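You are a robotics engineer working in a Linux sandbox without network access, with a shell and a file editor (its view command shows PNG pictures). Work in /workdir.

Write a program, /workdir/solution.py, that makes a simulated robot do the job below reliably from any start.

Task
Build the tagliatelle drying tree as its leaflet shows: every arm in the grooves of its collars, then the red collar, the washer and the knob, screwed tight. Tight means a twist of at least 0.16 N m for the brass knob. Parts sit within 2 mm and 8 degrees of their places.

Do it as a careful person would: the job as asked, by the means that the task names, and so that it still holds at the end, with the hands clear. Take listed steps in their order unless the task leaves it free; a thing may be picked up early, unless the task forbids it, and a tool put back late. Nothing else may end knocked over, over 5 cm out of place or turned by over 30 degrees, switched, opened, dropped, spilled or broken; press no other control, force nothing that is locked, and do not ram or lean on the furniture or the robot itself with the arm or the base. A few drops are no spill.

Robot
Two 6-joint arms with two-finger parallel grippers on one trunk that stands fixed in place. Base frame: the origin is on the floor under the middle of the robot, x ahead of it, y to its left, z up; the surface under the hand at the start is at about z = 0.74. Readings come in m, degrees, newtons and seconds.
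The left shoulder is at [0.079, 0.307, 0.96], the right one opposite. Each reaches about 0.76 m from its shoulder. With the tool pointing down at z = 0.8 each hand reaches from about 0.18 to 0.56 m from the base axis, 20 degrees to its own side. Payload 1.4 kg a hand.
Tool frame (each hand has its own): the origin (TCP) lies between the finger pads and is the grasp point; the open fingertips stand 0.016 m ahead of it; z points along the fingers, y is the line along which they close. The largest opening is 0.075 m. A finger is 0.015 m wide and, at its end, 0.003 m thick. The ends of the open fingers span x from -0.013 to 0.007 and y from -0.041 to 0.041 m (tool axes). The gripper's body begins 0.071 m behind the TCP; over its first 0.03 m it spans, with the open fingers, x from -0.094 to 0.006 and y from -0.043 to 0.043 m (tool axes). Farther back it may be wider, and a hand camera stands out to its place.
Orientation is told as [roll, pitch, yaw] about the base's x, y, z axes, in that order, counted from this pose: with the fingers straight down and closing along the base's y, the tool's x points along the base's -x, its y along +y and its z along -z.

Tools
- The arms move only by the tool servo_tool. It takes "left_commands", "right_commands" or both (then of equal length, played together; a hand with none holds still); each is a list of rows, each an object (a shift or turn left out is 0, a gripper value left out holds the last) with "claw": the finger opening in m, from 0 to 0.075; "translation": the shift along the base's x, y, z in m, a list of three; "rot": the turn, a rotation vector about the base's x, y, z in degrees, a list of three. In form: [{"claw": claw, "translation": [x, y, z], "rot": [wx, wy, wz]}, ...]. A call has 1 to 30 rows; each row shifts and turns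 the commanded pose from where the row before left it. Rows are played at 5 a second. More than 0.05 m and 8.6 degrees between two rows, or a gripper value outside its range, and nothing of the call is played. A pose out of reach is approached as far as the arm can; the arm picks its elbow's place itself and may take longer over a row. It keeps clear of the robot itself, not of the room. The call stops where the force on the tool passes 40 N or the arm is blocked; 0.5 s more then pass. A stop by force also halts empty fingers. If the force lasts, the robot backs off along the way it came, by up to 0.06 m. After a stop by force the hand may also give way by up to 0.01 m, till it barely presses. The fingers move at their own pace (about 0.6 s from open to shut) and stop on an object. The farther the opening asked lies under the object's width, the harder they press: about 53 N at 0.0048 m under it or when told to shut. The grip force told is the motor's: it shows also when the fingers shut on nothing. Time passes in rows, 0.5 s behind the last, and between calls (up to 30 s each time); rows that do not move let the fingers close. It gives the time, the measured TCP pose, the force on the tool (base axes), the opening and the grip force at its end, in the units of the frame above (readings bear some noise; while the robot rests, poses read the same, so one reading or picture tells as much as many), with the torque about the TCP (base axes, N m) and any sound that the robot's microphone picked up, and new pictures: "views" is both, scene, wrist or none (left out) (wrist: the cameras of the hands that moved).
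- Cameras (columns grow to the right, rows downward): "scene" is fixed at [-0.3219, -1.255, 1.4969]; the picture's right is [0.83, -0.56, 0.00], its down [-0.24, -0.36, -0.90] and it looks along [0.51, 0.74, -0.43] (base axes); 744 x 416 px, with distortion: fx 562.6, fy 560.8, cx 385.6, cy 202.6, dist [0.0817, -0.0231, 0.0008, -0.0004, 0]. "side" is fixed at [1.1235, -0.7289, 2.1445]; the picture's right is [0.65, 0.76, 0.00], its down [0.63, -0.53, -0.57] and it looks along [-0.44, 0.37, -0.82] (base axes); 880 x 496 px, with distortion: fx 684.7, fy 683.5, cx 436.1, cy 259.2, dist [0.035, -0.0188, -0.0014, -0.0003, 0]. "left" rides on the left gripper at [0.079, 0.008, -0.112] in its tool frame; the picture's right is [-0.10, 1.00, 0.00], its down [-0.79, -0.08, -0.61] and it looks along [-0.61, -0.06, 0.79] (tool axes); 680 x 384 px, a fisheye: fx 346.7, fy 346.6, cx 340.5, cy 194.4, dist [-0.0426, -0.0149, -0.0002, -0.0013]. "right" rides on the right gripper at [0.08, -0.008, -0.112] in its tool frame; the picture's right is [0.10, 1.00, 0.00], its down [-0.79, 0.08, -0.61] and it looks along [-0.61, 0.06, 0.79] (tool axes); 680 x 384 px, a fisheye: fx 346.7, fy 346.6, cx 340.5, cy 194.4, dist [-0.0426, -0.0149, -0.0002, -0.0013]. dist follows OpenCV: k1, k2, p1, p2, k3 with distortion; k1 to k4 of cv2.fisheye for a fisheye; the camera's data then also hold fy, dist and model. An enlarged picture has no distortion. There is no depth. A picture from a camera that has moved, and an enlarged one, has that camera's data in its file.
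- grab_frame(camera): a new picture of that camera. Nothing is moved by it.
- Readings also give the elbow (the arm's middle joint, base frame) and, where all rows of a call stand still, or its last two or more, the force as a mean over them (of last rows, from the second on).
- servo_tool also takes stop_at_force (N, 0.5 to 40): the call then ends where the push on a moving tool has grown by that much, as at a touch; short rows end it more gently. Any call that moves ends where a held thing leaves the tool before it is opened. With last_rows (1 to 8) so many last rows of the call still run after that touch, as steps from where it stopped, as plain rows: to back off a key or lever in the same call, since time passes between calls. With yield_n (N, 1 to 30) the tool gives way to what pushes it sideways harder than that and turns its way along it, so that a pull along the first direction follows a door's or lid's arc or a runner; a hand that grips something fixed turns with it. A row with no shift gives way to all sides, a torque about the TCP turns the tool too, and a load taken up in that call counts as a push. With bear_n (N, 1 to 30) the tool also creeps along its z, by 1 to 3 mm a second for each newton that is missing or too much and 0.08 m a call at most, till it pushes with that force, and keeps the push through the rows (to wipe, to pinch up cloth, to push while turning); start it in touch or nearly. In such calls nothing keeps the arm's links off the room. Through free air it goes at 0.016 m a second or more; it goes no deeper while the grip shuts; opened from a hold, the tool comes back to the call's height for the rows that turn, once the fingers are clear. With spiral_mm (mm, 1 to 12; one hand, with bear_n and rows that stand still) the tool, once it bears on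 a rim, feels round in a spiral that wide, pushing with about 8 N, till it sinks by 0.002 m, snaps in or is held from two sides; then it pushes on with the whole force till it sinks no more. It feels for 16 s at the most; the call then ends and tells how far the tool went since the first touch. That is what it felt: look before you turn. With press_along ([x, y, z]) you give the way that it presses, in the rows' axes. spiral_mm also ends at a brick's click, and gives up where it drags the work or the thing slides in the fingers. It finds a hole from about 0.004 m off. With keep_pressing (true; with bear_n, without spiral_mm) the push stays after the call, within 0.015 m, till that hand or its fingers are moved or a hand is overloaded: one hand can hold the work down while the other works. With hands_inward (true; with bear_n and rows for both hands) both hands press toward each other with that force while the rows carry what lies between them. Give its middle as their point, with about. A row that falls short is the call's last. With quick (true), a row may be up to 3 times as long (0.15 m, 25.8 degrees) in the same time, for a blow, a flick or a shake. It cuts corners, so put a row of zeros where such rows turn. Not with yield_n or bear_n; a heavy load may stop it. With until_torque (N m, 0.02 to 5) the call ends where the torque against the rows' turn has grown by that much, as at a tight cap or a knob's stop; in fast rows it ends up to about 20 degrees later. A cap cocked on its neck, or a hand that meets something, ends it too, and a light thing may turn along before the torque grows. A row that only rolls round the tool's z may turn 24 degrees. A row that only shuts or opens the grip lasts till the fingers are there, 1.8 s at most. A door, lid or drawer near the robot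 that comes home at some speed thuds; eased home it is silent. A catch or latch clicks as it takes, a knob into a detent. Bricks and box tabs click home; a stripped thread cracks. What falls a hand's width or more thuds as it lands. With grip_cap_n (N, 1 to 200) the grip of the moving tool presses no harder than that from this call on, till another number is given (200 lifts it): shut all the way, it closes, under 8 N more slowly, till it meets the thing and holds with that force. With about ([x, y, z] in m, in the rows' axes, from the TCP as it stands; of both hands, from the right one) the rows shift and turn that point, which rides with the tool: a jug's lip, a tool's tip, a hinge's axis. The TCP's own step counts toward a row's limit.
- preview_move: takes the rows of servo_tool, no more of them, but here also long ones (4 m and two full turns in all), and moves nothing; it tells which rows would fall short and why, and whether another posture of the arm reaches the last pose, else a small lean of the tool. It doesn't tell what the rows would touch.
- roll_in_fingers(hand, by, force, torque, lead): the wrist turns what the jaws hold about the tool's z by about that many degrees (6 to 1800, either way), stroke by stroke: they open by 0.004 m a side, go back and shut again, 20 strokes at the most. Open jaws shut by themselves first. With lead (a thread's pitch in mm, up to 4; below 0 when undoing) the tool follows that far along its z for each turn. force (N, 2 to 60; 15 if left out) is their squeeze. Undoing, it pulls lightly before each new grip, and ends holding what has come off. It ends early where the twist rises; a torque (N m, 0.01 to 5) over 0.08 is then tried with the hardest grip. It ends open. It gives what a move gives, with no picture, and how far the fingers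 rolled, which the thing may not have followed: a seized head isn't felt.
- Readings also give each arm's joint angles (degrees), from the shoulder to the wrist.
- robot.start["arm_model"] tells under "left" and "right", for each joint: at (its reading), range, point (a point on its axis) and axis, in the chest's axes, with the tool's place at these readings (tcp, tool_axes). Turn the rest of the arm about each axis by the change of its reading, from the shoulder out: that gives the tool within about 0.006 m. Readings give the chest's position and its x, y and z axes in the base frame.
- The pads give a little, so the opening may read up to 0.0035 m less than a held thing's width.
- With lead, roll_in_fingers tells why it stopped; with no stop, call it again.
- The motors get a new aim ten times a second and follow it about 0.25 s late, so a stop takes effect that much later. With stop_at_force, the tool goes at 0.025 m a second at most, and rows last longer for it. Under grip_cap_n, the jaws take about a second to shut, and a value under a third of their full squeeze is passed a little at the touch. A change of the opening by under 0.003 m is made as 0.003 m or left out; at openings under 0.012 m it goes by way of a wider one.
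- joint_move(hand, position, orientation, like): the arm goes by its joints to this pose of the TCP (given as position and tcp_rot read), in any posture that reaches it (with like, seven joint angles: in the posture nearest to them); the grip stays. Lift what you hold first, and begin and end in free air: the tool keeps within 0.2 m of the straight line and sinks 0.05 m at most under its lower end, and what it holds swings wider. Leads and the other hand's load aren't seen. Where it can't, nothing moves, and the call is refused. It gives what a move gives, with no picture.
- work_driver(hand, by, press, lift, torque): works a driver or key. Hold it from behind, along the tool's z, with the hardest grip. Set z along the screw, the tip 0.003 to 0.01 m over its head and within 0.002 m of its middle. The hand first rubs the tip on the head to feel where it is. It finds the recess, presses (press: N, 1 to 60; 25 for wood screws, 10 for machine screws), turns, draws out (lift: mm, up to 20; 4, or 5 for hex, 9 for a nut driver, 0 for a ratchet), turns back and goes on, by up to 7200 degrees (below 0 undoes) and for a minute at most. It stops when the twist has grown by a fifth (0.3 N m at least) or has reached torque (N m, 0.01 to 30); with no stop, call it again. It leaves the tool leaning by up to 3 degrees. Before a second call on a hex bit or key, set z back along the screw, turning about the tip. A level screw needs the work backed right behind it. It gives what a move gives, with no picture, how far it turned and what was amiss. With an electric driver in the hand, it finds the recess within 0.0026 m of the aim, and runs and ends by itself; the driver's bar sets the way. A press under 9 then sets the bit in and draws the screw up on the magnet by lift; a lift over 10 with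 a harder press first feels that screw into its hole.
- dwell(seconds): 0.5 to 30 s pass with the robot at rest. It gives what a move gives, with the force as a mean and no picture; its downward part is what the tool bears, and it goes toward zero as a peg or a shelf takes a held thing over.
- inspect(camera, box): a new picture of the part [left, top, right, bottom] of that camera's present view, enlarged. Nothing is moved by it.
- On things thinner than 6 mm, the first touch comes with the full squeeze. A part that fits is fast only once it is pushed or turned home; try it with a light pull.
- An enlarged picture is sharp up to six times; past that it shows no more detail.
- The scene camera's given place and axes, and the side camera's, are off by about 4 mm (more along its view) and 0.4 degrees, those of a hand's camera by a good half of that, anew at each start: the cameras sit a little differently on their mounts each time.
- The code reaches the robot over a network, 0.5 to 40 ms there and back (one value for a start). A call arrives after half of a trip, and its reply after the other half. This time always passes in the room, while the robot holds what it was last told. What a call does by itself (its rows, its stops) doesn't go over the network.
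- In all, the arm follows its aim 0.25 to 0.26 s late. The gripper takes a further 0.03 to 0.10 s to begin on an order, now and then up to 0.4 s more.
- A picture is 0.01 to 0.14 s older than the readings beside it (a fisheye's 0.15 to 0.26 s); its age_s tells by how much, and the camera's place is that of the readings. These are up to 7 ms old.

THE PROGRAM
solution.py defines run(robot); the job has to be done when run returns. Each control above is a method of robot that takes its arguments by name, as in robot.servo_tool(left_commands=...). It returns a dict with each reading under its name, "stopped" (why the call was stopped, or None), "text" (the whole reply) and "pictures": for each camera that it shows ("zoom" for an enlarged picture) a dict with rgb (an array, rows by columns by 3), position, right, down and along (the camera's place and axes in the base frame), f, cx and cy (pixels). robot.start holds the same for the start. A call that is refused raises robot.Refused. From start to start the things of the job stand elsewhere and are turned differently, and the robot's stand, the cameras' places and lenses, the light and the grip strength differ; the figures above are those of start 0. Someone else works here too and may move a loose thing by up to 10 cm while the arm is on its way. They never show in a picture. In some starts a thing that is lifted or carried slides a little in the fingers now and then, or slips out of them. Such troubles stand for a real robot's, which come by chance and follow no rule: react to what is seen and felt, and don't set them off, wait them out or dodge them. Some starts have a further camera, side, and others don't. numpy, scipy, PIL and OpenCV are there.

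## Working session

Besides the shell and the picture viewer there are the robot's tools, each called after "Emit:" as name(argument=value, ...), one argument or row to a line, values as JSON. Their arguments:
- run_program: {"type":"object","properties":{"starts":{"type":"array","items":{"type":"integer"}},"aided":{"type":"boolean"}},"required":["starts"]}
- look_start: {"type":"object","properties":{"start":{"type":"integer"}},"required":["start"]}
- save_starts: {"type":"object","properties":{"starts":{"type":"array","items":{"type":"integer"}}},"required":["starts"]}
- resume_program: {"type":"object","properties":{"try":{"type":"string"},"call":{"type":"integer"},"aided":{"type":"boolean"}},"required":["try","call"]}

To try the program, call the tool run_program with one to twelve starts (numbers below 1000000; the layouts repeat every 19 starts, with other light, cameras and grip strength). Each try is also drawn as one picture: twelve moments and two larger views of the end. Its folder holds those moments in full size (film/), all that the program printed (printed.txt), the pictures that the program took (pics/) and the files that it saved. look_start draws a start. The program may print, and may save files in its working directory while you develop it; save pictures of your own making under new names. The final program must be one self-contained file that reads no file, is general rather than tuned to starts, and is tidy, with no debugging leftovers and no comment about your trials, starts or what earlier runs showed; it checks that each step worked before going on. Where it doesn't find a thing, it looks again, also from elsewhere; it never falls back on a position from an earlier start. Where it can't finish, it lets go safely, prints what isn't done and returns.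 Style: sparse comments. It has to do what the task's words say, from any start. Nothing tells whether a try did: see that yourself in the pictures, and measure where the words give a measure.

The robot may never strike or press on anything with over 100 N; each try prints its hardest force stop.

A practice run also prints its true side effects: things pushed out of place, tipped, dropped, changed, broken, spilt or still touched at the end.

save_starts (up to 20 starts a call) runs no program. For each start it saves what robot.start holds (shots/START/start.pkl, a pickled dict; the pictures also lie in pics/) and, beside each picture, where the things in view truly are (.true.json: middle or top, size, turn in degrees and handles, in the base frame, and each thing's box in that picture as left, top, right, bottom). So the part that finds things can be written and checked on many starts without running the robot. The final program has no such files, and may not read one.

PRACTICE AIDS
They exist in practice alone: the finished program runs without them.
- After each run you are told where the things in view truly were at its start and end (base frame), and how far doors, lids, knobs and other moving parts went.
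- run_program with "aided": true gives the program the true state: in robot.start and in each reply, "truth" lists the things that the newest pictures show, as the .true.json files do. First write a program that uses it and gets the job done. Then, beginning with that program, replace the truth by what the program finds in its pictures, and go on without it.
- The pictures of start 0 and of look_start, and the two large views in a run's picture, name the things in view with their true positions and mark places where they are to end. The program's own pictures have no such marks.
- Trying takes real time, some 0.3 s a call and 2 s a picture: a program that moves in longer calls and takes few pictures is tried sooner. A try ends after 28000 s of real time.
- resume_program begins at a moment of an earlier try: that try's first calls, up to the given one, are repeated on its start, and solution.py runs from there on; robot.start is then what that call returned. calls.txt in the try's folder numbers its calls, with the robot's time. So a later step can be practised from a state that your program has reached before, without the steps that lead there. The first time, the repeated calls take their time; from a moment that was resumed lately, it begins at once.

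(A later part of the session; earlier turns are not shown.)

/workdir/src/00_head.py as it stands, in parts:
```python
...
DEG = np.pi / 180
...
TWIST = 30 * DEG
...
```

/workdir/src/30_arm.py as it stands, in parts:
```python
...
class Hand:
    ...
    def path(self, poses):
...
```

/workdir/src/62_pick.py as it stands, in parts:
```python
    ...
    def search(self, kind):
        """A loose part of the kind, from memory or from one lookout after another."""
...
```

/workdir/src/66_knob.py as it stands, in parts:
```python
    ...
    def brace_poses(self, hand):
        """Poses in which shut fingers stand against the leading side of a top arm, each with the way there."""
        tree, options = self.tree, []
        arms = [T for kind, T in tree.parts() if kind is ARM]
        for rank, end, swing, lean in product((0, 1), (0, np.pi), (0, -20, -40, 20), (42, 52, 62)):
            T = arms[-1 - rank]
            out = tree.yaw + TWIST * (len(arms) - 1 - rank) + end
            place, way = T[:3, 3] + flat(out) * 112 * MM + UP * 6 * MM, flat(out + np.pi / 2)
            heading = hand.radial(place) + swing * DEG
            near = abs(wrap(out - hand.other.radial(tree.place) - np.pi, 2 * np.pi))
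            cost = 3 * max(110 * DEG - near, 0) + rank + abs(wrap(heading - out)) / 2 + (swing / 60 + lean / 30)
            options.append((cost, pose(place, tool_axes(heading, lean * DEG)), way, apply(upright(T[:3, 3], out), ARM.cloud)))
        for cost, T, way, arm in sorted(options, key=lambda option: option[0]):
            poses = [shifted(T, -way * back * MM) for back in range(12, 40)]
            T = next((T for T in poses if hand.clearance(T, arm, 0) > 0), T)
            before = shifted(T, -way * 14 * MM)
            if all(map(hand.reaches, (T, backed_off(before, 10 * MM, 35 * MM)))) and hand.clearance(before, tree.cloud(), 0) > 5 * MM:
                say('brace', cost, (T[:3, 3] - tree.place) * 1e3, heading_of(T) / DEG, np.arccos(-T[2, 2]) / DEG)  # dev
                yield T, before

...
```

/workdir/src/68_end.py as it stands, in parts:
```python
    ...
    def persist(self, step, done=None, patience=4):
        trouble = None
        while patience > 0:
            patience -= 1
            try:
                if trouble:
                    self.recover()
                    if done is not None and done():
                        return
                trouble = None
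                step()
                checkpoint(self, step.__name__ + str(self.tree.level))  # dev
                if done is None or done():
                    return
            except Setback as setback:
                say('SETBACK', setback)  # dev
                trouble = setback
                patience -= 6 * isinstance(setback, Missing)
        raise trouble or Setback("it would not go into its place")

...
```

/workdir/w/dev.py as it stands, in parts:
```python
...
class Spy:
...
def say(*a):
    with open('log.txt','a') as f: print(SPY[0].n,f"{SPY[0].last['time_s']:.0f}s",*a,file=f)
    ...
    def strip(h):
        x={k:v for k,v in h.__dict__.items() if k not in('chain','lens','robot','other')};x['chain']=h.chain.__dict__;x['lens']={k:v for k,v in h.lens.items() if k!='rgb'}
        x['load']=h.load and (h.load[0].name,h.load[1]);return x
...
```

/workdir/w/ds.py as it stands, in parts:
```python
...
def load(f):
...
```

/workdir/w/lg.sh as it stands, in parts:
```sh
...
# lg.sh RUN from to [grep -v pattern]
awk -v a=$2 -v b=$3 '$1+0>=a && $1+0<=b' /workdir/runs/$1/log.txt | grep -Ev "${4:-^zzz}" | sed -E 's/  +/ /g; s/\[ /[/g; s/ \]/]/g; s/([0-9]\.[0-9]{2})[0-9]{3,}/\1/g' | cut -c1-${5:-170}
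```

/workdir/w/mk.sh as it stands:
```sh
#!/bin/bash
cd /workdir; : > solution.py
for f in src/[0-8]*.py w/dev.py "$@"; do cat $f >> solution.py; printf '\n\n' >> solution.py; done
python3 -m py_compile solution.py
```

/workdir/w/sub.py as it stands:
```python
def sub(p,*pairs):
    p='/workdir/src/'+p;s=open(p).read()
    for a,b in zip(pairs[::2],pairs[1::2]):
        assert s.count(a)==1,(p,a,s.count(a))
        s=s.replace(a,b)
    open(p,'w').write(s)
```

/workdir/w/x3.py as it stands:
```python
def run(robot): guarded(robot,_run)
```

```bash
cd /workdir; grep -n -B3 -A14 "SETBACK.*held thing left" runs/0[23]*/log.txt | cut -c1-210 | sed 's/runs\///; s/\/log.txt//' | head -90; ls runs | paste -sd' '
```

```text
020_start21-358-527 1130s load 0.90 [12.03  1.   -0.3   0.41 14.87  1.93] tilt 4.1 open 0.0231
020_start21-359-527 1130s rod 0.78 [-0.26  0.1  -1.16] hole [14.58 14.3  -0.34]
020_start21-360-528 1132s   [stop stopped in row 4 (right hand): the held thing left the tool; the commanded pose is now the measured one ]
020_start21:361:528 1132s SETBACK the right hand fell short: stopped in row 4 (right hand): the held thing left the tool; the commanded pose is now the measured one
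020_start21-362-536 1145s check tree 0.69 [-0.27  0.35 -1.16] [('marble', [0.511, -0.042, 0.876], 0.74, -76.0, 0)]
020_start21-363-536 1145s turn 0.73 0.69 -0.4
020_start21-364-538 1149s top 0.35 trunk 0.78 above 2.31 yaw 76.3 off 0.0 [ 0.27 -0.29  0.81 -0.81  2.39  0.07] | TRUE wide above -6 off ideal -74 tilt 89
020_start21-365-540 1153s survey t0.65 k0.78
020_start21-366-542 1157s survey t0.73 k0.73
020_start21-367-544 1162s survey t0.60 k0.35
020_start21-368-546 1167s survey t0.69 k0.65
020_start21-369-547 1167s survey t0.69 k0.57
020_start21-370-549 1173s survey t0.73
020_start21-371-551 1178s survey 
020_start21-372-553 1182s survey 
020_start21-373-555 1185s survey 
020_start21-374-557 1190s survey w0.41 w0.42
020_start21-375-559 1194s survey k0.69
--
020_start31-155-244 496s load 0.85 [-0.07  0.2  -0.18 -0.16  0.03  0.09] tilt 0.6 open 0.0231
020_start31-156-244 496s checkpoint picked2
020_start31-157-245 500s   [stop stopped in row 4 (left hand): the held thing left the tool; the commanded pose is now the measured one ]
020_start31:158:245 500s SETBACK the left hand fell short: stopped in row 4 (left hand): the held thing left the tool; the commanded pose is now the measured one
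020_start31-159-254 516s check tree 0.84 [-0.28  0.76  0.13] [('marble', [0.489, -0.09, 0.876], 0.74, -151.0, 0)]
020_start31-160-254 516s turn 0.80 0.80 0.1
020_start31-161-256 521s top 0.37 trunk 0.83 above 3.56 yaw 63.0 off 4.5 [-0.03  0.06  2.06 -0.07  0.6   4.5 ] | TRUE grooved above -19 off ideal -30 tilt 0
020_start31-162-259 532s survey a0.72 a0.81 a0.75 a0.63 a0.72
020_start31-163-259 532s grasp [ 0.07  8.42 42.    0.    0.   42.    7.95]
020_start31-164-261 541s close 0.87 [-5.09  0.59  0.64  0.77 -1.65  0.2 ]
020_start31-165-265 547s gripped 0.0231 [ 1.11 -0.11  1.03 -0.08 -0.4   0.18]
020_start31-166-267 549s load 0.83 [ 0.04  0.1  -0.35  0.25  0.12  0.24] tilt 0.6 open 0.0231
020_start31-167-267 549s checkpoint picked2
020_start31-168-270 558s load 0.83 [ 0.19 -0.06  0.04  0.15 -0.04 -0.07] tilt 1.5 open 0.0231
020_start31-169-270 558s rod 0.73 [ 0.88 -1.53 -0.82] hole [-1.41  4.05 14.97]
020_start31-170-272 562s load 0.84 [ 0.03  0.01  0.02  0.02 -0.03 -0.  ] tilt 2.1 open 0.0231
020_start31-171-272 562s rod 0.78 [ 0.7  -0.7  -0.81] hole [-2.71  0.17 19.69]
020_start31-172-274 566s load 0.84 [-0.02 -0.02  0.01 -0.04 -0.   -0.02] tilt 2.0 open 0.0231
--
020_start38-298-445 1007s rod 0.76 [ 0.83  2.36 -0.55] hole [-6.13 -5.22 -3.53]
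020_start38-299-446 1009s SETBACK the right hand cannot reach [ 0.45 -0.13  1.02]
020_start38-300-451 1020s   [stop stopped in row 7 (right hand): the held thing left the tool; the commanded pose is now the measured one ]
020_start38:301:451 1020s SETBACK the right hand fell short: stopped in row 7 (right hand): the held thing left the tool; the commanded pose is now the measured one
020_start38-302-459 1036s check tree 0.72 [1.06 2.77 0.33] [('marble', [0.452, -0.12, 0.876], 0.74, 162.0, 0)]
020_start38-303-459 1036s turn 0.70 0.70 0.4
020_start38-304-461 1040s top 0.35 trunk 0.75 above 2.06 yaw -46.5 off -0.0 [ 0.19 -0.09  0.56  0.16  3.83  0.04] | TRUE red above -16 off ideal -31 tilt 0
020_start38-305-463 1046s survey t0.75 k0.82
020_start38-306-465 1050s survey t0.81 w0.74 k0.78
020_start38-307-467 1055s survey t0.74 w0.66 k0.87
020_start38-308-467 1055s grasp [ 0.26 30.   42.    0.    3.86 46.    6.87]
020_start38-309-468 1061s SETBACK the right hand fell short: out of reach
020_start38-310-472 1064s SETBACK the right hand fell short: out of reach
020_start38-311-476 1067s SETBACK the right hand fell short: out of reach
020_start38-312-480 1070s SETBACK the right hand fell short: out of reach
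020_start38-313-484 1073s SETBACK the right hand fell short: out of reach
020_start38-314-488 1076s SETBACK the right hand fell short: out of reach
020_start38-315-492 1079s SETBACK the right hand fell short: out of reach
--
020_start51-232-358 813s load 0.90 [-0.2  -0.59 -0.25  0.11  0.02 -0.45] tilt 1.0 open 0.0229
020_start51-233-358 813s checkpoint picked10
020_start51-234-359 816s   [stop stopped in row 6 (left hand): the held thing left the tool; the commanded pose is now the measured one ]
020_start51:235:359 816s SETBACK the left hand fell short: stopped in row 6 (left hand): the held thing left the tool; the commanded pose is now the measured one
020_start51-236-368 832s check tree 0.77 [ 1.91  0.11 -0.9 ] [('marble', [0.516, -0.048, 0.876], 0.74, -88.0, 0)]
020_start51-237-368 832s turn 0.73 0.73 -1.1
020_start51-238-370 837s top 0.35 trunk 0.64 above 2.52 yaw 11.6 off -51.9 [  0.1   -0.05   1.02   0.03  -0.19 128.06] | TRUE grooved above -20 off ideal -29 tilt 0
020_start51-239-372 844s survey a0.80
020_start51-240-374 850s survey a0.83
020_start51-241-374 850s grasp [ 0.07  8.25 42.    0.    0.   42.   38.73]
020_start51-242-376 857s close 0.64 [-2.34 -3.04 -0.53 -0.71  0.85 -0.28]
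020_start51-243-379 862s gripped 0.0236 [-0.59 -1.19  0.31  0.01  0.01 -0.08]
020_start51-244-381 864s load 0.86 [  1.29  -0.39  -0.28 -14.35   0.02   1.29] tilt 15.5 open 0.0236
020_start51-245-381 864s checkpoint picked10
020_start51-246-384 873s load 0.85 [-0.06 -0.08  0.08 -0.17  0.   -0.11] tilt 1.2 open 0.0236
020_start51-247-384 873s rod 0.73 [ 0.56  0.09 -0.25] hole [-3.27  1.81 12.51]
020_start51-248-386 877s load 0.84 [-0.03 -0.06 -0.13  0.03  0.07 -0.05] tilt 1.0 open 0.0236
020_start51-249-386 877s rod 0.74 [-0.48 -0.77 -0.79] hole [-3.35  2.16 11.77]
002_start5 003_start17 004_start17 005_start17 005_start5 005_start8 006_start17 007_start5 007_start6 008_start17 008_start24 008_start36 008_start43 008_start55 008_start62 009_start5 010_start5 011_start5 012_start5 013_start5 014_start5 015_start5 016_start5 017_start0 017_start1 017_start10 017_start11 017_start12 017_start2 017_start3 017_start4 017_start6 017_start7 017_start8 017_start9 018_start21 018_start31 018_start38 018_start51 019_start38 020_start21 020_start31 020_start38 020_start51 021_start38 022_start38 023_start38 024_start38 025_start38 026_start38 027_start38 028_start38 029_start38 030_start38 031_start38 032_start38 033_start13 033_start14 033_start15 033_start16 034_start19 034_start20 034_start22 034_start23 034_start25 034_start33
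```

```bash
cd /workdir; python3 - <<'E'
import pickle,numpy as np
for run,a,b in (('020_start31',241,246),('020_start51',355,360)):
    L=pickle.load(open(f'runs/{run}/log.pkl','rb'))
    for n,name,k,r in L:
        if a<=n<=b and name=='servo_tool':
            print(n,r['time_s'],r['left_position'],r['left_tcp_rot'],r['left_force'],r['left_opening'],r['left_grasp_force'],r.get('stopped'))
            print('    ',[(t['centre'],t['yaw'],t['tilt']) for t in r.get('truth') or [] if 'drying arm' in t['name']])
E
grep -h -E " load " runs/034*/log.txt runs/033*/log.txt | awk '{print}' | python3 -c "
import sys,re
for l in sys.stdin:
    v=[float(x) for x in re.search(r'\[(.*?)\]',l).group(1).split()]
    if max(map(abs,v[:3]))>4: print(l.strip())
" | head -30
```

```text
241 493.6 [0.4846, 0.1793, 0.762] [-1.4, -39.4, 2.7] [1.4, -1.2, 0.4] 0.0419 0.1 None
     [([0.54, 0.32, 0.761], 0.0, 0), ([0.54, 0.272, 0.761], 0.0, 0), ([0.54, 0.224, 0.761], 0.0, 0), ([0.54, 0.176, 0.761], 0.0, 0), ([0.538, 0.128, 0.761], 0.0, 0), ([0.49, -0.09, 0.862], 29.0, 0), ([0.54, 0.2, 0.748], -90.0, 0)]
242 495.0 [0.4845, 0.1792, 0.762] [-1.4, -39.4, 2.7] [2.4, -1.4, 0.1] 0.0231 53.4 None
     [([0.54, 0.32, 0.761], 0.0, 0), ([0.54, 0.272, 0.761], 0.0, 0), ([0.54, 0.224, 0.761], 0.0, 0), ([0.54, 0.176, 0.761], 0.0, 0), ([0.538, 0.128, 0.761], 0.0, 0), ([0.49, -0.09, 0.862], 29.0, 0), ([0.54, 0.2, 0.748], -90.0, 0)]
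243 496.5 [0.4866, 0.1766, 0.7896] [-2.2, -39.9, 3.4] [-0.2, 0.4, -4.9] 0.0231 54.5 None
     [([0.54, 0.32, 0.761], 0.0, 0), ([0.54, 0.272, 0.761], 0.0, 0), ([0.54, 0.224, 0.761], 0.0, 0), ([0.542, 0.175, 0.789], 0.0, 1), ([0.538, 0.128, 0.761], 0.0, 0), ([0.49, -0.09, 0.862], 29.0, 0), ([0.54, 0.2, 0.748], -90.0, 0)]
245 499.5 [0.4952, 0.1752, 0.8693] [-2.7, -41.0, 3.9] [-0.3, 0.5, -0.4] 0.0 41.6 stopped in row 4 (left hand): the held thing left the tool; the commanded pose is now the measured one
     [([0.54, 0.32, 0.761], 0.0, 0), ([0.54, 0.272, 0.761], 0.0, 0), ([0.54, 0.224, 0.761], 0.0, 0), ([0.548, 0.169, 0.761], 1.0, 0), ([0.538, 0.128, 0.761], 0.0, 0), ([0.49, -0.09, 0.862], 29.0, 0), ([0.54, 0.2, 0.748], -90.0, 0)]
246 500.2 [0.4952, 0.1752, 0.8693] [-2.7, -41.0, 3.9] [-0.3, -0.4, -0.1] 0.0 41.3 None
     [([0.54, 0.32, 0.761], 0.0, 0), ([0.54, 0.272, 0.761], 0.0, 0), ([0.54, 0.224, 0.761], 0.0, 0), ([0.548, 0.169, 0.761], 1.0, 0), ([0.538, 0.128, 0.761], 0.0, 0), ([0.49, -0.09, 0.862], 29.0, 0), ([0.54, 0.2, 0.748], -90.0, 0)]
355 810.0 [0.4748, 0.3733, 0.7829] [-5.2, -46.7, 7.5] [0.1, 1.4, 4.1] 0.042 0.0 None
     [([0.537, 0.369, 0.761], 2.0, 0), ([0.516, -0.048, 0.957], 33.0, 0), ([0.516, -0.048, 0.909], -28.0, 0), ([0.516, -0.048, 0.933], 3.0, 0), ([0.516, -0.048, 0.886], -59.0, 0), ([0.516, -0.048, 0.862], -88.0, 0), ([0.54, 0.249, 0.748], -88.0, 0)]
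356 810.9 [0.4749, 0.3734, 0.783] [-5.1, -46.7, 7.5] [-0.8, 1.4, 5.1] 0.0229 52.4 None
     [([0.537, 0.371, 0.761], 1.0, 0), ([0.516, -0.048, 0.957], 33.0, 0), ([0.516, -0.048, 0.909], -28.0, 0), ([0.516, -0.048, 0.933], 3.0, 0), ([0.516, -0.048, 0.886], -59.0, 0), ([0.516, -0.048, 0.862], -88.0, 0), ([0.54, 0.249, 0.748], -88.0, 0)]
357 812.7 [0.4745, 0.3729, 0.8048] [-5.5, -46.0, 7.7] [-0.2, 0.0, -5.5] 0.0229 53.2 None
     [([0.535, 0.371, 0.78], 1.0, 1), ([0.516, -0.048, 0.957], 33.0, 0), ([0.516, -0.048, 0.909], -28.0, 0), ([0.516, -0.048, 0.933], 3.0, 0), ([0.516, -0.048, 0.886], -59.0, 0), ([0.516, -0.048, 0.862], -88.0, 0), ([0.54, 0.249, 0.748], -88.0, 0)]
359 815.9 [0.4802, 0.3741, 0.8914] [-5.4, -46.4, 7.6] [0.0, 0.6, 0.1] 0.0 41.5 stopped in row 6 (left hand): the held thing left the tool; the commanded pose is now the measured one
     [([0.544, 0.381, 0.761], 18.0, 17), ([0.516, -0.048, 0.957], 33.0, 0), ([0.516, -0.048, 0.909], -28.0, 0), ([0.516, -0.048, 0.933], 3.0, 0), ([0.516, -0.048, 0.886], -59.0, 0), ([0.516, -0.048, 0.862], -88.0, 0), ([0.54, 0.249, 0.748], -88.0, 0)]
360 816.6 [0.4802, 0.3741, 0.8914] [-5.4, -46.4, 7.6] [0.1, 0.1, 0.5] 0.0 40.9 None
     [([0.544, 0.381, 0.761], 18.0, 17), ([0.516, -0.048, 0.957], 33.0, 0), ([0.516, -0.048, 0.909], -28.0, 0), ([0.516, -0.048, 0.933], 3.0, 0), ([0.516, -0.048, 0.886], -59.0, 0), ([0.516, -0.048, 0.862], -88.0, 0), ([0.54, 0.249, 0.748], -88.0, 0)]
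69 138s load 0.89 [-6.   -0.15  0.8   0.2  -0.25 -0.36] tilt 0.5 open 0.0231
395 810s load 0.87 [-5.55 -0.72  0.93 -0.49 -0.49 -0.7 ] tilt 0.6 open 0.0233
410 836s load 0.85 [-6.63 -0.68  0.24 -0.19 -0.33 -0.78] tilt 0.2 open 0.0232
511 1037s load 0.88 [-6.6   0.31  0.16 -0.15 -0.28 -0.03] tilt 0.7 open 0.0229
616 1245s load 0.85 [-6.33 -0.17  0.08  0.25 -0.34 -0.34] tilt 0.5 open 0.0229
783 1588s load 0.87 [-6.42 -0.38  0.4  -0.71 -0.18 -0.24] tilt 0.4 open 0.0229
192 400s load 0.82 [ 0.55  0.25  4.69 -0.25 -1.68  0.17] tilt 2.1 open 0.0411
59 127s load 0.87 [-5.56  0.39  0.85  0.6  -0.19  0.52] tilt 1.4 open 0.0229
119 257s load 0.90 [-6.23  0.39  0.26  0.3  -0.33  0.35] tilt 1.0 open 0.0229
192 411s load 0.89 [-6.4  -0.08  0.65 -0.09 -0.34 -0.22] tilt 1.0 open 0.0229
251 535s load 0.88 [-6.73  0.48 -0.14 -0.27 -0.12  0.33] tilt 0.6 open 0.0229
```

```bash
cd /workdir; cp -r src src_old5; cat w/sub.py; python3 - <<'E'
import sys; sys.path.insert(0,'w')
from sub import sub
sub('66_knob.py',
"""            out = tree.yaw + TWIST * (len(arms) - 1 - rank) + end
""",
"""            out = tree.yaw + TWIST * (len(arms) - 1 - rank) + end + (0.5 + 2.5 * rank) * DEG
""",
'''"""Poses in which shut fingers stand against the leading side of a top arm, each with the way there."""''',
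'''"""Poses in which shut fingers stand against the leading side of a top arm, each with the way there.

        The lower arm of the two is held a little short of its angle, for the play in the grooves above it.
        """''')
sub('68_end.py',
"""            except Setback as setback:
                say('SETBACK', setback)  # dev""",
"""            except (Setback, np.linalg.LinAlgError) as setback:
                say('SETBACK', setback)  # dev""",
"""    except Setback as setback:
        missing""",
"""    except (Setback, np.linalg.LinAlgError, robot.Refused) as setback:
        missing""")
E
w/mk.sh w/x3.py
```

```text
def sub(p,*pairs):
    p='/workdir/src/'+p;s=open(p).read()
    for a,b in zip(pairs[::2],pairs[1::2]):
        assert s.count(a)==1,(p,a,s.count(a))
        s=s.replace(a,b)
    open(p,'w').write(s)
```

Emit:
run_program(
  starts=[40,81,26,27,28,29,30,50,32,34,74,37],
  aided=true,
)

```text
start 40: the program ran to its end; ended at 1673 s after 835 calls; force stops 0; side effects: none; picture: runs/035_start40/film.png
truly, at the start (base frame, m): marble tree foot middle [0.596, -0.029, 0.876], turned -75.0 degrees; drying arm middle [0.579, 0.362, 0.761], turned -1.0 degrees; drying arm middle [0.579, 0.314, 0.761], turned -1.0 degrees; drying arm middle [0.578, 0.266, 0.761], turned -1.0 degrees; drying arm middle [0.577, 0.218, 0.761], turned -1.0 degrees; drying arm middle [0.576, 0.17, 0.761], turned -1.0 degrees; drying arm middle [0.575, 0.122, 0.761], turned -1.0 degrees; grooved collar middle [0.746, -0.387, 0.751], turned -8.0 degrees; grooved collar middle [0.54, -0.477, 0.751], turned 14.0 degrees; grooved collar middle [0.511, -0.202, 0.756], turned 70.0 degrees; grooved collar middle [0.565, -0.285, 0.756], turned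 -15.0 degrees; grooved collar middle [0.565, -0.353, 0.756], turned -60.0 degrees; red top collar middle [0.637, -0.217, 0.752], turned -70.0 degrees; wide washer middle [0.493, -0.285, 0.755], turned -90.0 degrees; brass knob middle [0.433, -0.362, 0.754], turned 173.0 degrees; collar tray middle [0.565, -0.285, 0.748], turned -90.0 degrees
truly, at the end (base frame, m): marble tree foot middle [0.51, -0.045, 0.876], turned -79.0 degrees; drying arm middle [0.511, -0.045, 0.981], turned -108.0 degrees; drying arm middle [0.511, -0.045, 0.958], turned 40.0 degrees; drying arm middle [0.511, -0.045, 0.934], turned 10.0 degrees; drying arm middle [0.511, -0.045, 0.91], turned -20.0 degrees; drying arm middle [0.511, -0.045, 0.886], turned -49.0 degrees; drying arm middle [0.51, -0.045, 0.862], turned -78.0 degrees; grooved collar middle [0.51, -0.045, 0.922], turned -5.0 degrees; grooved collar middle [0.511, -0.045, 0.97], turned 56.0 degrees; grooved collar middle [0.51, -0.045, 0.874], turned -64.0 degrees; grooved collar middle [0.511, -0.045, 0.898], turned -35.0 degrees; grooved collar middle [0.511, -0.045, 0.946], turned 24.0 degrees; red top collar middle [0.51, -0.045, 0.99], turned -109.0 degrees; wide washer middle [0.51, -0.045, 0.998], turned -67.0 degrees; brass knob middle [0.51, -0.045, 1.01], turned 32.0 degrees; collar tray middle [0.565, -0.285, 0.748], turned -90.0 degrees
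The tree is built and its knob is tight.

start 81: the program ran to its end; ended at 1701 s after 811 calls; force stops 2, the hardest at 40 N; side effects: none; picture: runs/035_start81/film.png
truly, at the start (base frame, m): marble tree foot middle [0.586, 0.01, 0.876], turned -64.0 degrees; drying arm middle [0.533, 0.423, 0.761], turned 1.0 degrees; drying arm middle [0.534, 0.375, 0.761], turned 1.0 degrees; drying arm middle [0.535, 0.327, 0.761], turned 1.0 degrees; drying arm middle [0.535, 0.279, 0.761], turned 1.0 degrees; drying arm middle [0.536, 0.231, 0.761], turned 1.0 degrees; drying arm middle [0.537, 0.183, 0.761], turned 1.0 degrees; grooved collar middle [0.687, -0.223, 0.751], turned -176.0 degrees; grooved collar middle [0.682, -0.315, 0.751], turned -136.0 degrees; grooved collar middle [0.515, -0.167, 0.756], turned -110.0 degrees; grooved collar middle [0.515, -0.235, 0.756], turned -15.0 degrees; grooved collar middle [0.432, -0.185, 0.756], turned -176.0 degrees; red top collar middle [0.587, -0.167, 0.752], turned -70.0 degrees; wide washer middle [0.443, -0.235, 0.755], turned -90.0 degrees; brass knob middle [0.423, -0.279, 0.756], turned 170.0 degrees; collar tray middle [0.515, -0.235, 0.748], turned -90.0 degrees
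truly, at the end (base frame, m): marble tree foot middle [0.498, -0.021, 0.876], turned -66.0 degrees; drying arm middle [0.498, -0.021, 0.982], turned -97.0 degrees; drying arm middle [0.498, -0.021, 0.958], turned -126.0 degrees; drying arm middle [0.498, -0.02, 0.91], turned -7.0 degrees; drying arm middle [0.498, -0.021, 0.934], turned 24.0 degrees; drying arm middle [0.498, -0.021, 0.862], turned -67.0 degrees; drying arm middle [0.498, -0.021, 0.886], turned -36.0 degrees; grooved collar middle [0.498, -0.02, 0.946], turned -142.0 degrees; grooved collar middle [0.498, -0.021, 0.97], turned -112.0 degrees; grooved collar middle [0.498, -0.02, 0.874], turned -52.0 degrees; grooved collar middle [0.498, -0.021, 0.922], turned 8.0 degrees; grooved collar middle [0.498, -0.021, 0.898], turned 158.0 degrees; red top collar middle [0.498, -0.021, 0.99], turned -98.0 degrees; wide washer middle [0.498, -0.021, 0.998], turned -82.0 degrees; brass knob middle [0.498, -0.021, 1.011], turned 15.0 degrees; drying arm tray middle [0.535, 0.303, 0.748], turned -89.0 degrees
The tree is built and its knob is tight.

start 26: the program ran to its end; ended at 1626 s after 805 calls; force stops 0; side effects: none; picture: runs/035_start26/film.png
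truly, at the start (base frame, m): marble tree foot middle [0.505, -0.078, 0.876], turned -95.0 degrees; drying arm middle [0.44, 0.32, 0.761], turned 0.0 degrees; drying arm middle [0.44, 0.272, 0.761], turned 0.0 degrees; drying arm middle [0.44, 0.224, 0.761], turned 0.0 degrees; drying arm middle [0.44, 0.176, 0.761], turned 0.0 degrees; drying arm middle [0.44, 0.128, 0.761], turned 0.0 degrees; drying arm middle [0.44, 0.08, 0.761], turned 0.0 degrees; grooved collar middle [0.419, -0.489, 0.751], turned 134.0 degrees; grooved collar middle [0.584, -0.439, 0.751], turned -112.0 degrees; grooved collar middle [0.396, -0.246, 0.756], turned -105.0 degrees; grooved collar middle [0.329, -0.386, 0.756], turned 132.0 degrees; grooved collar middle [0.408, -0.382, 0.756], turned -55.0 degrees; red top collar middle [0.468, -0.24, 0.752], turned -65.0 degrees; wide washer middle [0.33, -0.321, 0.755], turned -85.0 degrees; brass knob middle [0.309, -0.244, 0.756], turned 126.0 degrees; drying arm tray middle [0.44, 0.2, 0.748], turned -90.0 degrees
truly, at the end (base frame, m): marble tree foot middle [0.505, -0.078, 0.876], turned -95.0 degrees; drying arm middle [0.506, -0.079, 0.981], turned -122.0 degrees; drying arm middle [0.506, -0.079, 0.957], turned 26.0 degrees; drying arm middle [0.506, -0.079, 0.933], turned -5.0 degrees; drying arm middle [0.506, -0.078, 0.909], turned -35.0 degrees; drying arm middle [0.506, -0.078, 0.862], turned -96.0 degrees; drying arm middle [0.506, -0.078, 0.886], turned -65.0 degrees; grooved collar middle [0.506, -0.078, 0.945], turned -170.0 degrees; grooved collar middle [0.506, -0.079, 0.969], turned -138.0 degrees; grooved collar middle [0.505, -0.078, 0.874], turned -81.0 degrees; grooved collar middle [0.506, -0.079, 0.898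], turned 130.0 degrees; grooved collar middle [0.506, -0.079, 0.921], turned -20.0 degrees; red top collar middle [0.505, -0.079, 0.99], turned -122.0 degrees; wide washer middle [0.505, -0.079, 0.998], turned -26.0 degrees; brass knob middle [0.505, -0.078, 1.01], turned -72.0 degrees; collar tray middle [0.402, -0.314, 0.748], turned -85.0 degrees
The tree is built and its knob is tight.

start 27: the program ran to its end; ended at 1440 s after 695 calls; force stops 0; side effects: none; picture: runs/035_start27/film.png
truly, at the start (base frame, m): marble tree foot middle [0.469, -0.033, 0.876], turned -112.0 degrees; drying arm middle [0.484, 0.375, 0.761], turned 1.0 degrees; drying arm middle [0.484, 0.327, 0.761], turned 1.0 degrees; drying arm middle [0.485, 0.279, 0.761], turned 1.0 degrees; drying arm middle [0.486, 0.231, 0.761], turned 1.0 degrees; drying arm middle [0.486, 0.183, 0.761], turned 1.0 degrees; drying arm middle [0.487, 0.135, 0.761], turned 1.0 degrees; grooved collar middle [0.656, -0.273, 0.751], turned -84.0 degrees; grooved collar middle [0.628, -0.444, 0.751], turned -74.0 degrees; grooved collar middle [0.412, -0.207, 0.756], turned -97.0 degrees; grooved collar middle [0.465, -0.285, 0.756], turned -15.0 degrees; grooved collar middle [0.465, -0.353, 0.756], turned -60.0 degrees; red top collar middle [0.537, -0.217, 0.752], turned -70.0 degrees; wide washer middle [0.393, -0.285, 0.755], turned -90.0 degrees; brass knob middle [0.393, -0.347, 0.756], turned -90.0 degrees; drying arm tray middle [0.485, 0.255, 0.748], turned -89.0 degrees
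truly, at the end (base frame, m): marble tree foot middle [0.469, -0.033, 0.876], turned -112.0 degrees; drying arm middle [0.47, -0.033, 0.982], turned 43.0 degrees; drying arm middle [0.47, -0.033, 0.958], turned 10.0 degrees; drying arm middle [0.47, -0.033, 0.934], turned -22.0 degrees; drying arm middle [0.47, -0.033, 0.886], turned -82.0 degrees; drying arm middle [0.47, -0.033, 0.91], turned -53.0 degrees; drying arm middle [0.47, -0.032, 0.862], turned -113.0 degrees; grooved collar middle [0.47, -0.033, 0.946], turned -6.0 degrees; grooved collar middle [0.47, -0.033, 0.97], turned 27.0 degrees; grooved collar middle [0.47, -0.032, 0.874], turned -97.0 degrees; grooved collar middle [0.469, -0.032, 0.898], turned -68.0 degrees; grooved collar middle [0.469, -0.032, 0.922], turned -39.0 degrees; red top collar middle [0.469, -0.033, 0.99], turned -137.0 degrees; wide washer middle [0.469, -0.033, 0.998], turned -56.0 degrees; brass knob middle [0.469, -0.033, 1.011], turned -137.0 degrees; collar tray middle [0.465, -0.286, 0.748], turned -90.0 degrees
The tree is built and its knob is tight.

start 28: the program ran to its end; ended at 1491 s after 755 calls; force stops 0; side effects: none; picture: runs/035_start28/film.png
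truly, at the start (base frame, m): marble tree foot middle [0.494, -0.072, 0.876], turned 15.0 degrees; drying arm middle [0.54, 0.32, 0.761], turned 0.0 degrees; drying arm middle [0.54, 0.272, 0.761], turned 0.0 degrees; drying arm middle [0.54, 0.224, 0.761], turned 0.0 degrees; drying arm middle [0.54, 0.176, 0.761], turned 0.0 degrees; drying arm middle [0.54, 0.128, 0.761], turned 0.0 degrees; drying arm middle [0.54, 0.08, 0.761], turned 0.0 degrees; grooved collar middle [0.69, -0.343, 0.751], turned 91.0 degrees; grooved collar middle [0.696, -0.479, 0.751], turned -143.0 degrees; grooved collar middle [0.514, -0.263, 0.756], turned -110.0 degrees; grooved collar middle [0.514, -0.331, 0.756], turned -15.0 degrees; grooved collar middle [0.515, -0.399, 0.756], turned -60.0 degrees; red top collar middle [0.603, -0.298, 0.752], turned 151.0 degrees; wide washer middle [0.442, -0.332, 0.755], turned -90.0 degrees; brass knob middle [0.413, -0.273, 0.756], turned 25.0 degrees; collar tray middle [0.514, -0.331, 0.748], turned -90.0 degrees
truly, at the end (base frame, m): marble tree foot middle [0.494, -0.071, 0.876], turned 15.0 degrees; drying arm middle [0.494, -0.072, 0.981], turned -13.0 degrees; drying arm middle [0.494, -0.072, 0.958], turned -42.0 degrees; drying arm middle [0.494, -0.072, 0.934], turned -75.0 degrees; drying arm middle [0.494, -0.071, 0.91], turned -105.0 degrees; drying arm middle [0.494, -0.071, 0.886], turned 44.0 degrees; drying arm middle [0.494, -0.072, 0.862], turned 14.0 degrees; grooved collar middle [0.494, -0.071, 0.946], turned 121.0 degrees; grooved collar middle [0.494, -0.072, 0.97], turned -28.0 degrees; grooved collar middle [0.494, -0.071, 0.874], turned -152.0 degrees; grooved collar middle [0.494, -0.072, 0.898], turned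 59.0 degrees; grooved collar middle [0.494, -0.071, 0.922], turned -90.0 degrees; red top collar middle [0.494, -0.072, 0.99], turned 166.0 degrees; wide washer middle [0.494, -0.071, 0.998], turned -59.0 degrees; brass knob middle [0.494, -0.071, 1.01], turned 150.0 degrees; collar tray middle [0.514, -0.331, 0.748], turned -90.0 degrees
The tree is built and its knob is tight.

start 29: the program ran to its end; ended at 1852 s after 686 calls; force stops 0; side effects: none; picture: runs/035_start29/film.png
truly, at the start (base frame, m): marble tree foot middle [0.48, -0.012, 0.876], turned -96.0 degrees; drying arm middle [0.469, 0.373, 0.761], turned -1.0 degrees; drying arm middle [0.468, 0.325, 0.761], turned -1.0 degrees; drying arm middle [0.467, 0.277, 0.761], turned -1.0 degrees; drying arm middle [0.466, 0.229, 0.761], turned -1.0 degrees; drying arm middle [0.465, 0.181, 0.761], turned -1.0 degrees; drying arm middle [0.464, 0.133, 0.761], turned -1.0 degrees; grooved collar middle [0.618, -0.327, 0.751], turned -9.0 degrees; grooved collar middle [0.526, -0.366, 0.756], turned -42.0 degrees; grooved collar middle [0.459, -0.228, 0.756], turned -112.0 degrees; grooved collar middle [0.457, -0.295, 0.756], turned -17.0 degrees; grooved collar middle [0.454, -0.363, 0.756], turned -62.0 degrees; red top collar middle [0.535, -0.214, 0.752], turned 45.0 degrees; wide washer middle [0.385, -0.293, 0.755], turned -92.0 degrees; brass knob middle [0.388, -0.234, 0.756], turned 97.0 degrees; drying arm tray middle [0.467, 0.253, 0.748], turned -91.0 degrees
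truly, at the end (base frame, m): marble tree foot middle [0.48, -0.012, 0.876], turned -96.0 degrees; drying arm middle [0.469, 0.373, 0.761], turned -1.0 degrees; drying arm middle [0.48, -0.011, 0.957], turned 24.0 degrees; drying arm middle [0.481, -0.012, 0.933], turned -6.0 degrees; drying arm middle [0.481, -0.012, 0.909], turned -36.0 degrees; drying arm middle [0.481, -0.012, 0.886], turned -66.0 degrees; drying arm middle [0.48, -0.012, 0.862], turned -95.0 degrees; grooved collar middle [0.481, -0.012, 0.898], turned -51.0 degrees; grooved collar middle [0.48, -0.012, 0.945], turned 9.0 degrees; grooved collar middle [0.455, -0.225, 0.766], turned -112.0 degrees; grooved collar middle [0.48, -0.012, 0.874], turned 99.0 degrees; grooved collar middle [0.481, -0.012, 0.921], turned -20.0 degrees; red top collar middle [0.535, -0.214, 0.752], turned 45.0 degrees; wide washer middle [0.385, -0.293, 0.755], turned -92.0 degrees; brass knob middle [0.388, -0.234, 0.756], turned 97.0 degrees; collar tray middle [0.457, -0.295, 0.748], turned -92.0 degrees
Not finished: no collar was found. Not yet in place: collar, arm, red collar, washer, knob.

start 30: the program ran to its end; ended at 1708 s after 913 calls; force stops 0; side effects: none; picture: runs/035_start30/film.png
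truly, at the start (base frame, m): marble tree foot middle [0.601, -0.052, 0.876], turned -81.0 degrees; drying arm middle [0.551, 0.372, 0.761], turned 0.0 degrees; drying arm middle [0.551, 0.324, 0.761], turned 0.0 degrees; drying arm middle [0.551, 0.276, 0.761], turned 0.0 degrees; drying arm middle [0.552, 0.228, 0.761], turned 0.0 degrees; drying arm middle [0.552, 0.18, 0.761], turned 0.0 degrees; drying arm middle [0.552, 0.132, 0.761], turned 0.0 degrees; grooved collar middle [0.544, -0.435, 0.751], turned -166.0 degrees; grooved collar middle [0.677, -0.397, 0.751], turned 38.0 degrees; grooved collar middle [0.408, -0.201, 0.756], turned 136.0 degrees; grooved collar middle [0.501, -0.28, 0.756], turned -15.0 degrees; grooved collar middle [0.501, -0.348, 0.756], turned -60.0 degrees; red top collar middle [0.573, -0.212, 0.752], turned -70.0 degrees; wide washer middle [0.429, -0.28, 0.755], turned -90.0 degrees; brass knob middle [0.418, -0.372, 0.756], turned 151.0 degrees; collar tray middle [0.501, -0.28, 0.748], turned -90.0 degrees
truly, at the end (base frame, m): marble tree foot middle [0.521, -0.058, 0.876], turned -87.0 degrees; drying arm middle [0.521, -0.058, 0.981], turned -116.0 degrees; drying arm middle [0.521, -0.059, 0.957], turned 32.0 degrees; drying arm middle [0.521, -0.059, 0.933], turned 2.0 degrees; drying arm middle [0.521, -0.059, 0.886], turned -58.0 degrees; drying arm middle [0.521, -0.058, 0.909], turned -28.0 degrees; drying arm middle [0.521, -0.058, 0.862], turned -87.0 degrees; grooved collar middle [0.521, -0.059, 0.945], turned -163.0 degrees; grooved collar middle [0.521, -0.059, 0.969], turned 48.0 degrees; grooved collar middle [0.521, -0.058, 0.874], turned 108.0 degrees; grooved collar middle [0.521, -0.059, 0.898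], turned -43.0 degrees; grooved collar middle [0.521, -0.059, 0.921], turned -13.0 degrees; red top collar middle [0.521, -0.059, 0.99], turned -116.0 degrees; wide washer middle [0.521, -0.059, 0.998], turned -70.0 degrees; brass knob middle [0.521, -0.058, 1.01], turned -169.0 degrees; collar tray middle [0.501, -0.28, 0.748], turned -90.0 degrees
The tree is built and its knob is tight.

start 50: the program ran to its end; ended at 1686 s after 857 calls; force stops 0; side effects: none; picture: runs/035_start50/film.png
truly, at the start (base frame, m): marble tree foot middle [0.489, -0.09, 0.876], turned -152.0 degrees; drying arm middle [0.54, 0.32, 0.761], turned 0.0 degrees; drying arm middle [0.54, 0.272, 0.761], turned 0.0 degrees; drying arm middle [0.54, 0.224, 0.761], turned 0.0 degrees; drying arm middle [0.54, 0.176, 0.761], turned 0.0 degrees; drying arm middle [0.54, 0.128, 0.761], turned 0.0 degrees; drying arm middle [0.54, 0.08, 0.761], turned 0.0 degrees; grooved collar middle [0.631, -0.471, 0.751], turned 55.0 degrees; grooved collar middle [0.699, -0.413, 0.751], turned -98.0 degrees; grooved collar middle [0.515, -0.267, 0.756], turned -110.0 degrees; grooved collar middle [0.51, -0.415, 0.756], turned 138.0 degrees; grooved collar middle [0.429, -0.276, 0.756], turned -8.0 degrees; red top collar middle [0.587, -0.267, 0.752], turned -70.0 degrees; wide washer middle [0.443, -0.335, 0.755], turned -90.0 degrees; brass knob middle [0.413, -0.4, 0.756], turned -90.0 degrees; collar tray middle [0.515, -0.335, 0.748], turned -90.0 degrees
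truly, at the end (base frame, m): marble tree foot middle [0.489, -0.09, 0.876], turned -152.0 degrees; drying arm middle [0.49, -0.09, 0.981], turned 1.0 degrees; drying arm middle [0.49, -0.09, 0.957], turned -28.0 degrees; drying arm middle [0.49, -0.09, 0.933], turned -61.0 degrees; drying arm middle [0.49, -0.09, 0.91], turned -92.0 degrees; drying arm middle [0.49, -0.09, 0.886], turned -122.0 degrees; drying arm middle [0.49, -0.09, 0.862], turned 28.0 degrees; grooved collar middle [0.49, -0.09, 0.945], turned 135.0 degrees; grooved collar middle [0.49, -0.09, 0.969], turned -13.0 degrees; grooved collar middle [0.49, -0.09, 0.874], turned -137.0 degrees; grooved collar middle [0.49, -0.09, 0.921], turned 103.0 degrees; grooved collar middle [0.49, -0.09, 0.898], turned 73.0 degrees; red top collar middle [0.49, -0.09, 0.99], turned -180.0 degrees; wide washer middle [0.49, -0.09, 0.998], turned -61.0 degrees; brass knob middle [0.489, -0.09, 1.01], turned 40.0 degrees; collar tray middle [0.514, -0.335, 0.748], turned -90.0 degrees
The tree is built and its knob is tight.

start 32: the program ran to its end; ended at 1103 s after 503 calls; force stops 0; side effects: none; picture: runs/035_start32/film.png
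truly, at the start (base frame, m): marble tree foot middle [0.55, -0.03, 0.876], turned -87.0 degrees; drying arm middle [0.537, 0.369, 0.761], turned 2.0 degrees; drying arm middle [0.538, 0.321, 0.761], turned 2.0 degrees; drying arm middle [0.539, 0.273, 0.761], turned 2.0 degrees; drying arm middle [0.541, 0.225, 0.761], turned 2.0 degrees; drying arm middle [0.542, 0.177, 0.761], turned 2.0 degrees; drying arm middle [0.544, 0.129, 0.761], turned 2.0 degrees; grooved collar middle [0.692, -0.384, 0.751], turned 103.0 degrees; grooved collar middle [0.704, -0.286, 0.751], turned -16.0 degrees; grooved collar middle [0.423, -0.202, 0.756], turned -35.0 degrees; grooved collar middle [0.5, -0.223, 0.756], turned -58.0 degrees; grooved collar middle [0.504, -0.327, 0.756], turned -113.0 degrees; red top collar middle [0.609, -0.205, 0.752], turned 40.0 degrees; wide washer middle [0.443, -0.285, 0.755], turned -90.0 degrees; brass knob middle [0.383, -0.272, 0.753], turned -23.0 degrees; collar tray middle [0.515, -0.285, 0.748], turned -90.0 degrees
truly, at the end (base frame, m): marble tree foot middle [0.516, -0.048, 0.876], turned -87.0 degrees; drying arm middle [0.516, -0.047, 0.984], turned -101.0 degrees; drying arm middle [0.517, -0.047, 0.957], turned 34.0 degrees; drying arm middle [0.517, -0.048, 0.909], turned -27.0 degrees; drying arm middle [0.517, -0.048, 0.933], turned 4.0 degrees; drying arm middle [0.516, -0.048, 0.886], turned -57.0 degrees; drying arm middle [0.516, -0.048, 0.862], turned -86.0 degrees; grooved collar middle [0.517, -0.048, 0.945], turned -161.0 degrees; grooved collar middle [0.517, -0.048, 0.921], turned -12.0 degrees; grooved collar middle [0.516, -0.048, 0.898], turned -41.0 degrees; grooved collar middle [0.516, -0.047, 0.874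], turned -71.0 degrees; grooved collar middle [0.516, -0.048, 0.969], turned -131.0 degrees; red top collar middle [0.609, -0.205, 0.752], turned 40.0 degrees; wide washer middle [0.443, -0.285, 0.755], turned -90.0 degrees; brass knob middle [0.383, -0.272, 0.753], turned -23.0 degrees; collar tray middle [0.515, -0.285, 0.748], turned -90.0 degrees
Not finished: no arm was found. Not yet in place: arm, red collar, washer, knob.

start 34: the program ran to its end; ended at 1795 s after 954 calls; force stops 0; side effects: none; picture: runs/035_start34/film.png
truly, at the start (base frame, m): marble tree foot middle [0.556, 0.082, 0.876], turned -177.0 degrees; drying arm middle [0.464, 0.469, 0.761], turned 0.0 degrees; drying arm middle [0.464, 0.421, 0.761], turned 0.0 degrees; drying arm middle [0.464, 0.373, 0.761], turned 0.0 degrees; drying arm middle [0.464, 0.325, 0.761], turned 0.0 degrees; drying arm middle [0.464, 0.277, 0.761], turned 0.0 degrees; drying arm middle [0.464, 0.229, 0.761], turned 0.0 degrees; grooved collar middle [0.659, -0.209, 0.751], turned 108.0 degrees; grooved collar middle [0.531, -0.211, 0.756], turned 166.0 degrees; grooved collar middle [0.449, -0.14, 0.756], turned -112.0 degrees; grooved collar middle [0.447, -0.208, 0.756], turned -17.0 degrees; grooved collar middle [0.444, -0.276, 0.756], turned -62.0 degrees; red top collar middle [0.521, -0.143, 0.752], turned -72.0 degrees; wide washer middle [0.375, -0.205, 0.755], turned -92.0 degrees; brass knob middle [0.342, -0.252, 0.756], turned 76.0 degrees; drying arm tray middle [0.464, 0.349, 0.748], turned -90.0 degrees
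truly, at the end (base frame, m): marble tree foot middle [0.477, 0.015, 0.876], turned 177.0 degrees; drying arm middle [0.476, 0.014, 0.981], turned -33.0 degrees; drying arm middle [0.476, 0.015, 0.957], turned -62.0 degrees; drying arm middle [0.476, 0.014, 0.933], turned -93.0 degrees; drying arm middle [0.477, 0.015, 0.91], turned -124.0 degrees; drying arm middle [0.477, 0.015, 0.886], turned 27.0 degrees; drying arm middle [0.477, 0.015, 0.862], turned -3.0 degrees; grooved collar middle [0.476, 0.014, 0.969], turned 133.0 degrees; grooved collar middle [0.477, 0.015, 0.921], turned -109.0 degrees; grooved collar middle [0.477, 0.015, 0.874], turned -169.0 degrees; grooved collar middle [0.477, 0.015, 0.898], turned 41.0 degrees; grooved collar middle [0.476, 0.015, 0.945], turned -78.0 degrees; red top collar middle [0.476, 0.014, 0.99], turned -35.0 degrees; wide washer middle [0.476, 0.014, 0.998], turned -92.0 degrees; brass knob middle [0.477, 0.015, 1.01], turned -144.0 degrees; drying arm tray middle [0.464, 0.349, 0.748], turned -90.0 degrees
The tree is built and its knob is tight.

start 74: the program ran to its end; ended at 1501 s after 760 calls; force stops 0; side effects: none; picture: runs/035_start74/film.png
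truly, at the start (base frame, m): marble tree foot middle [0.48, 0.004, 0.876], turned 76.0 degrees; drying arm middle [0.449, 0.421, 0.761], turned -6.0 degrees; drying arm middle [0.444, 0.373, 0.761], turned -6.0 degrees; drying arm middle [0.44, 0.325, 0.761], turned -6.0 degrees; drying arm middle [0.435, 0.278, 0.761], turned -6.0 degrees; drying arm middle [0.43, 0.23, 0.761], turned -6.0 degrees; drying arm middle [0.426, 0.182, 0.761], turned -6.0 degrees; grooved collar middle [0.467, -0.407, 0.751], turned 115.0 degrees; grooved collar middle [0.502, -0.319, 0.756], turned 9.0 degrees; grooved collar middle [0.415, -0.167, 0.756], turned -110.0 degrees; grooved collar middle [0.415, -0.235, 0.756], turned -15.0 degrees; grooved collar middle [0.415, -0.303, 0.756], turned -60.0 degrees; red top collar middle [0.487, -0.167, 0.752], turned -70.0 degrees; wide washer middle [0.343, -0.235, 0.755], turned -90.0 degrees; brass knob middle [0.343, -0.297, 0.756], turned -90.0 degrees; drying arm tray middle [0.437, 0.302, 0.748], turned -96.0 degrees
truly, at the end (base frame, m): marble tree foot middle [0.479, 0.004, 0.876], turned 76.0 degrees; drying arm middle [0.48, 0.004, 0.981], turned 43.0 degrees; drying arm middle [0.48, 0.004, 0.957], turned 12.0 degrees; drying arm middle [0.48, 0.004, 0.933], turned -18.0 degrees; drying arm middle [0.48, 0.004, 0.91], turned -46.0 degrees; drying arm middle [0.48, 0.003, 0.886], turned -75.0 degrees; drying arm middle [0.48, 0.004, 0.862], turned -104.0 degrees; grooved collar middle [0.48, 0.004, 0.969], turned -153.0 degrees; grooved collar middle [0.48, 0.004, 0.945], turned -3.0 degrees; grooved collar middle [0.48, 0.004, 0.874], turned -90.0 degrees; grooved collar middle [0.479, 0.004, 0.898], turned -61.0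 degrees; grooved collar middle [0.48, 0.004, 0.921], turned -32.0 degrees; red top collar middle [0.479, 0.003, 0.99], turned -139.0 degrees; wide washer middle [0.479, 0.004, 0.998], turned -85.0 degrees; brass knob middle [0.479, 0.004, 1.01], turned 47.0 degrees; drying arm tray middle [0.437, 0.302, 0.748], turned -96.0 degrees
The tree is built and its knob is tight.

start 37: the program ran to its end; ended at 1631 s after 815 calls; force stops 0; side effects: none; picture: runs/035_start37/film.png
truly, at the start (base frame, m): marble tree foot middle [0.547, -0.046, 0.876], turned 26.0 degrees; drying arm middle [0.531, 0.374, 0.761], turned -1.0 degrees; drying arm middle [0.53, 0.326, 0.761], turned -1.0 degrees; drying arm middle [0.529, 0.278, 0.761], turned -1.0 degrees; drying arm middle [0.529, 0.23, 0.761], turned -1.0 degrees; drying arm middle [0.528, 0.182, 0.761], turned -1.0 degrees; drying arm middle [0.527, 0.134, 0.761], turned -1.0 degrees; grooved collar middle [0.584, -0.438, 0.751], turned -105.0 degrees; grooved collar middle [0.703, -0.325, 0.751], turned -179.0 degrees; grooved collar middle [0.515, -0.217, 0.756], turned -110.0 degrees; grooved collar middle [0.515, -0.285, 0.756], turned -15.0 degrees; grooved collar middle [0.502, -0.367, 0.756], turned -132.0 degrees; red top collar middle [0.587, -0.217, 0.752], turned -70.0 degrees; wide washer middle [0.443, -0.285, 0.755], turned -90.0 degrees; brass knob middle [0.409, -0.367, 0.756], turned 158.0 degrees; drying arm tray middle [0.529, 0.254, 0.748], turned -91.0 degrees
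truly, at the end (base frame, m): marble tree foot middle [0.514, -0.046, 0.876], turned 26.0 degrees; drying arm middle [0.514, -0.047, 0.981], turned -3.0 degrees; drying arm middle [0.514, -0.047, 0.957], turned -31.0 degrees; drying arm middle [0.514, -0.047, 0.933], turned -64.0 degrees; drying arm middle [0.514, -0.047, 0.91], turned -93.0 degrees; drying arm middle [0.514, -0.046, 0.886], turned -124.0 degrees; drying arm middle [0.514, -0.046, 0.862], turned 26.0 degrees; grooved collar middle [0.514, -0.047, 0.969], turned -17.0 degrees; grooved collar middle [0.513, -0.046, 0.945], turned 132.0 degrees; grooved collar middle [0.514, -0.046, 0.874], turned -140.0 degrees; grooved collar middle [0.514, -0.046, 0.898], turned 72.0 degrees; grooved collar middle [0.514, -0.046, 0.921], turned -79.0 degrees; red top collar middle [0.514, -0.047, 0.99], turned 176.0 degrees; wide washer middle [0.514, -0.047, 0.998], turned -68.0 degrees; brass knob middle [0.514, -0.046, 1.01], turned -85.0 degrees; collar tray middle [0.514, -0.285, 0.748], turned -90.0 degrees
The tree is built and its knob is tight.
```

```bash
cd /workdir; for d in runs/035_start*; do echo "== $d"; grep -n -E "SETBACK|sound|hear|Trace" $d/log.txt | cut -c1-200 | head -8; done; echo; grep -n "checkpoint" runs/035_start29/log.txt | tail -3; ls runs/035_start29 | grep -v cp_
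```

```text
== runs/035_start26
433:571 1211s SETBACK the right hand fell short: stopped in row 1 (right hand): the held thing left the tool; the commanded pose is now the measured one
== runs/035_start27
197:278 605s SETBACK the collar is not where it was
== runs/035_start28
== runs/035_start29
53:97 212s SETBACK the right hand fell short: stopped in row 6 (right hand): the held thing left the tool; the commanded pose is now the measured one
405:578 1446s SETBACK no collar was found
459:683 1843s SETBACK no collar was found
== runs/035_start30
== runs/035_start32
321:438 924s SETBACK the left hand cannot reach [0.52 0.02 1.02]
337:472 1014s SETBACK no arm was found
352:500 1095s SETBACK no arm was found
== runs/035_start34
357:441 864s SETBACK the collar is not where it was
== runs/035_start37
== runs/035_start40
168:244 526s SETBACK the collar is not where it was
== runs/035_start50
291:413 893s SETBACK the left hand fell short: stopped in row 6 (left hand): the held thing left the tool; the commanded pose is now the measured one
== runs/035_start74
377:523 1089s SETBACK the knob was not gripped on the rod
== runs/035_start81
24:68 149s SETBACK the left hand fell short: stopped in row 6 (left hand): the held thing left the tool; the commanded pose is now the measured one
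142:233 500s SETBACK the left hand fell short: stopped in row 5 (left hand): the held thing left the tool; the commanded pose is now the measured one
281:417 899s SETBACK the collar is not where it was
438:611 1312s SETBACK the right hand fell short: stopped in row 3 (right hand): the force on the tool passed its limit at 40 N (the readings are from after the stop); the commanded pose is now the mea
443:628 1353s SETBACK the knob was not gripped on the rod
445:632 1358s SETBACK the right hand fell short: stopped in row 2 (right hand): the force on the tool passed its limit at 40 N (the readings are from after the stop); the commanded pose is now the mea

290:381 759s checkpoint add_part8
296:392 782s checkpoint picked8
326:422 836s checkpoint add_part9
calls.txt
dbg
film
film.png
log.pkl
log.txt
pics
printed.txt
solution.py
views
```

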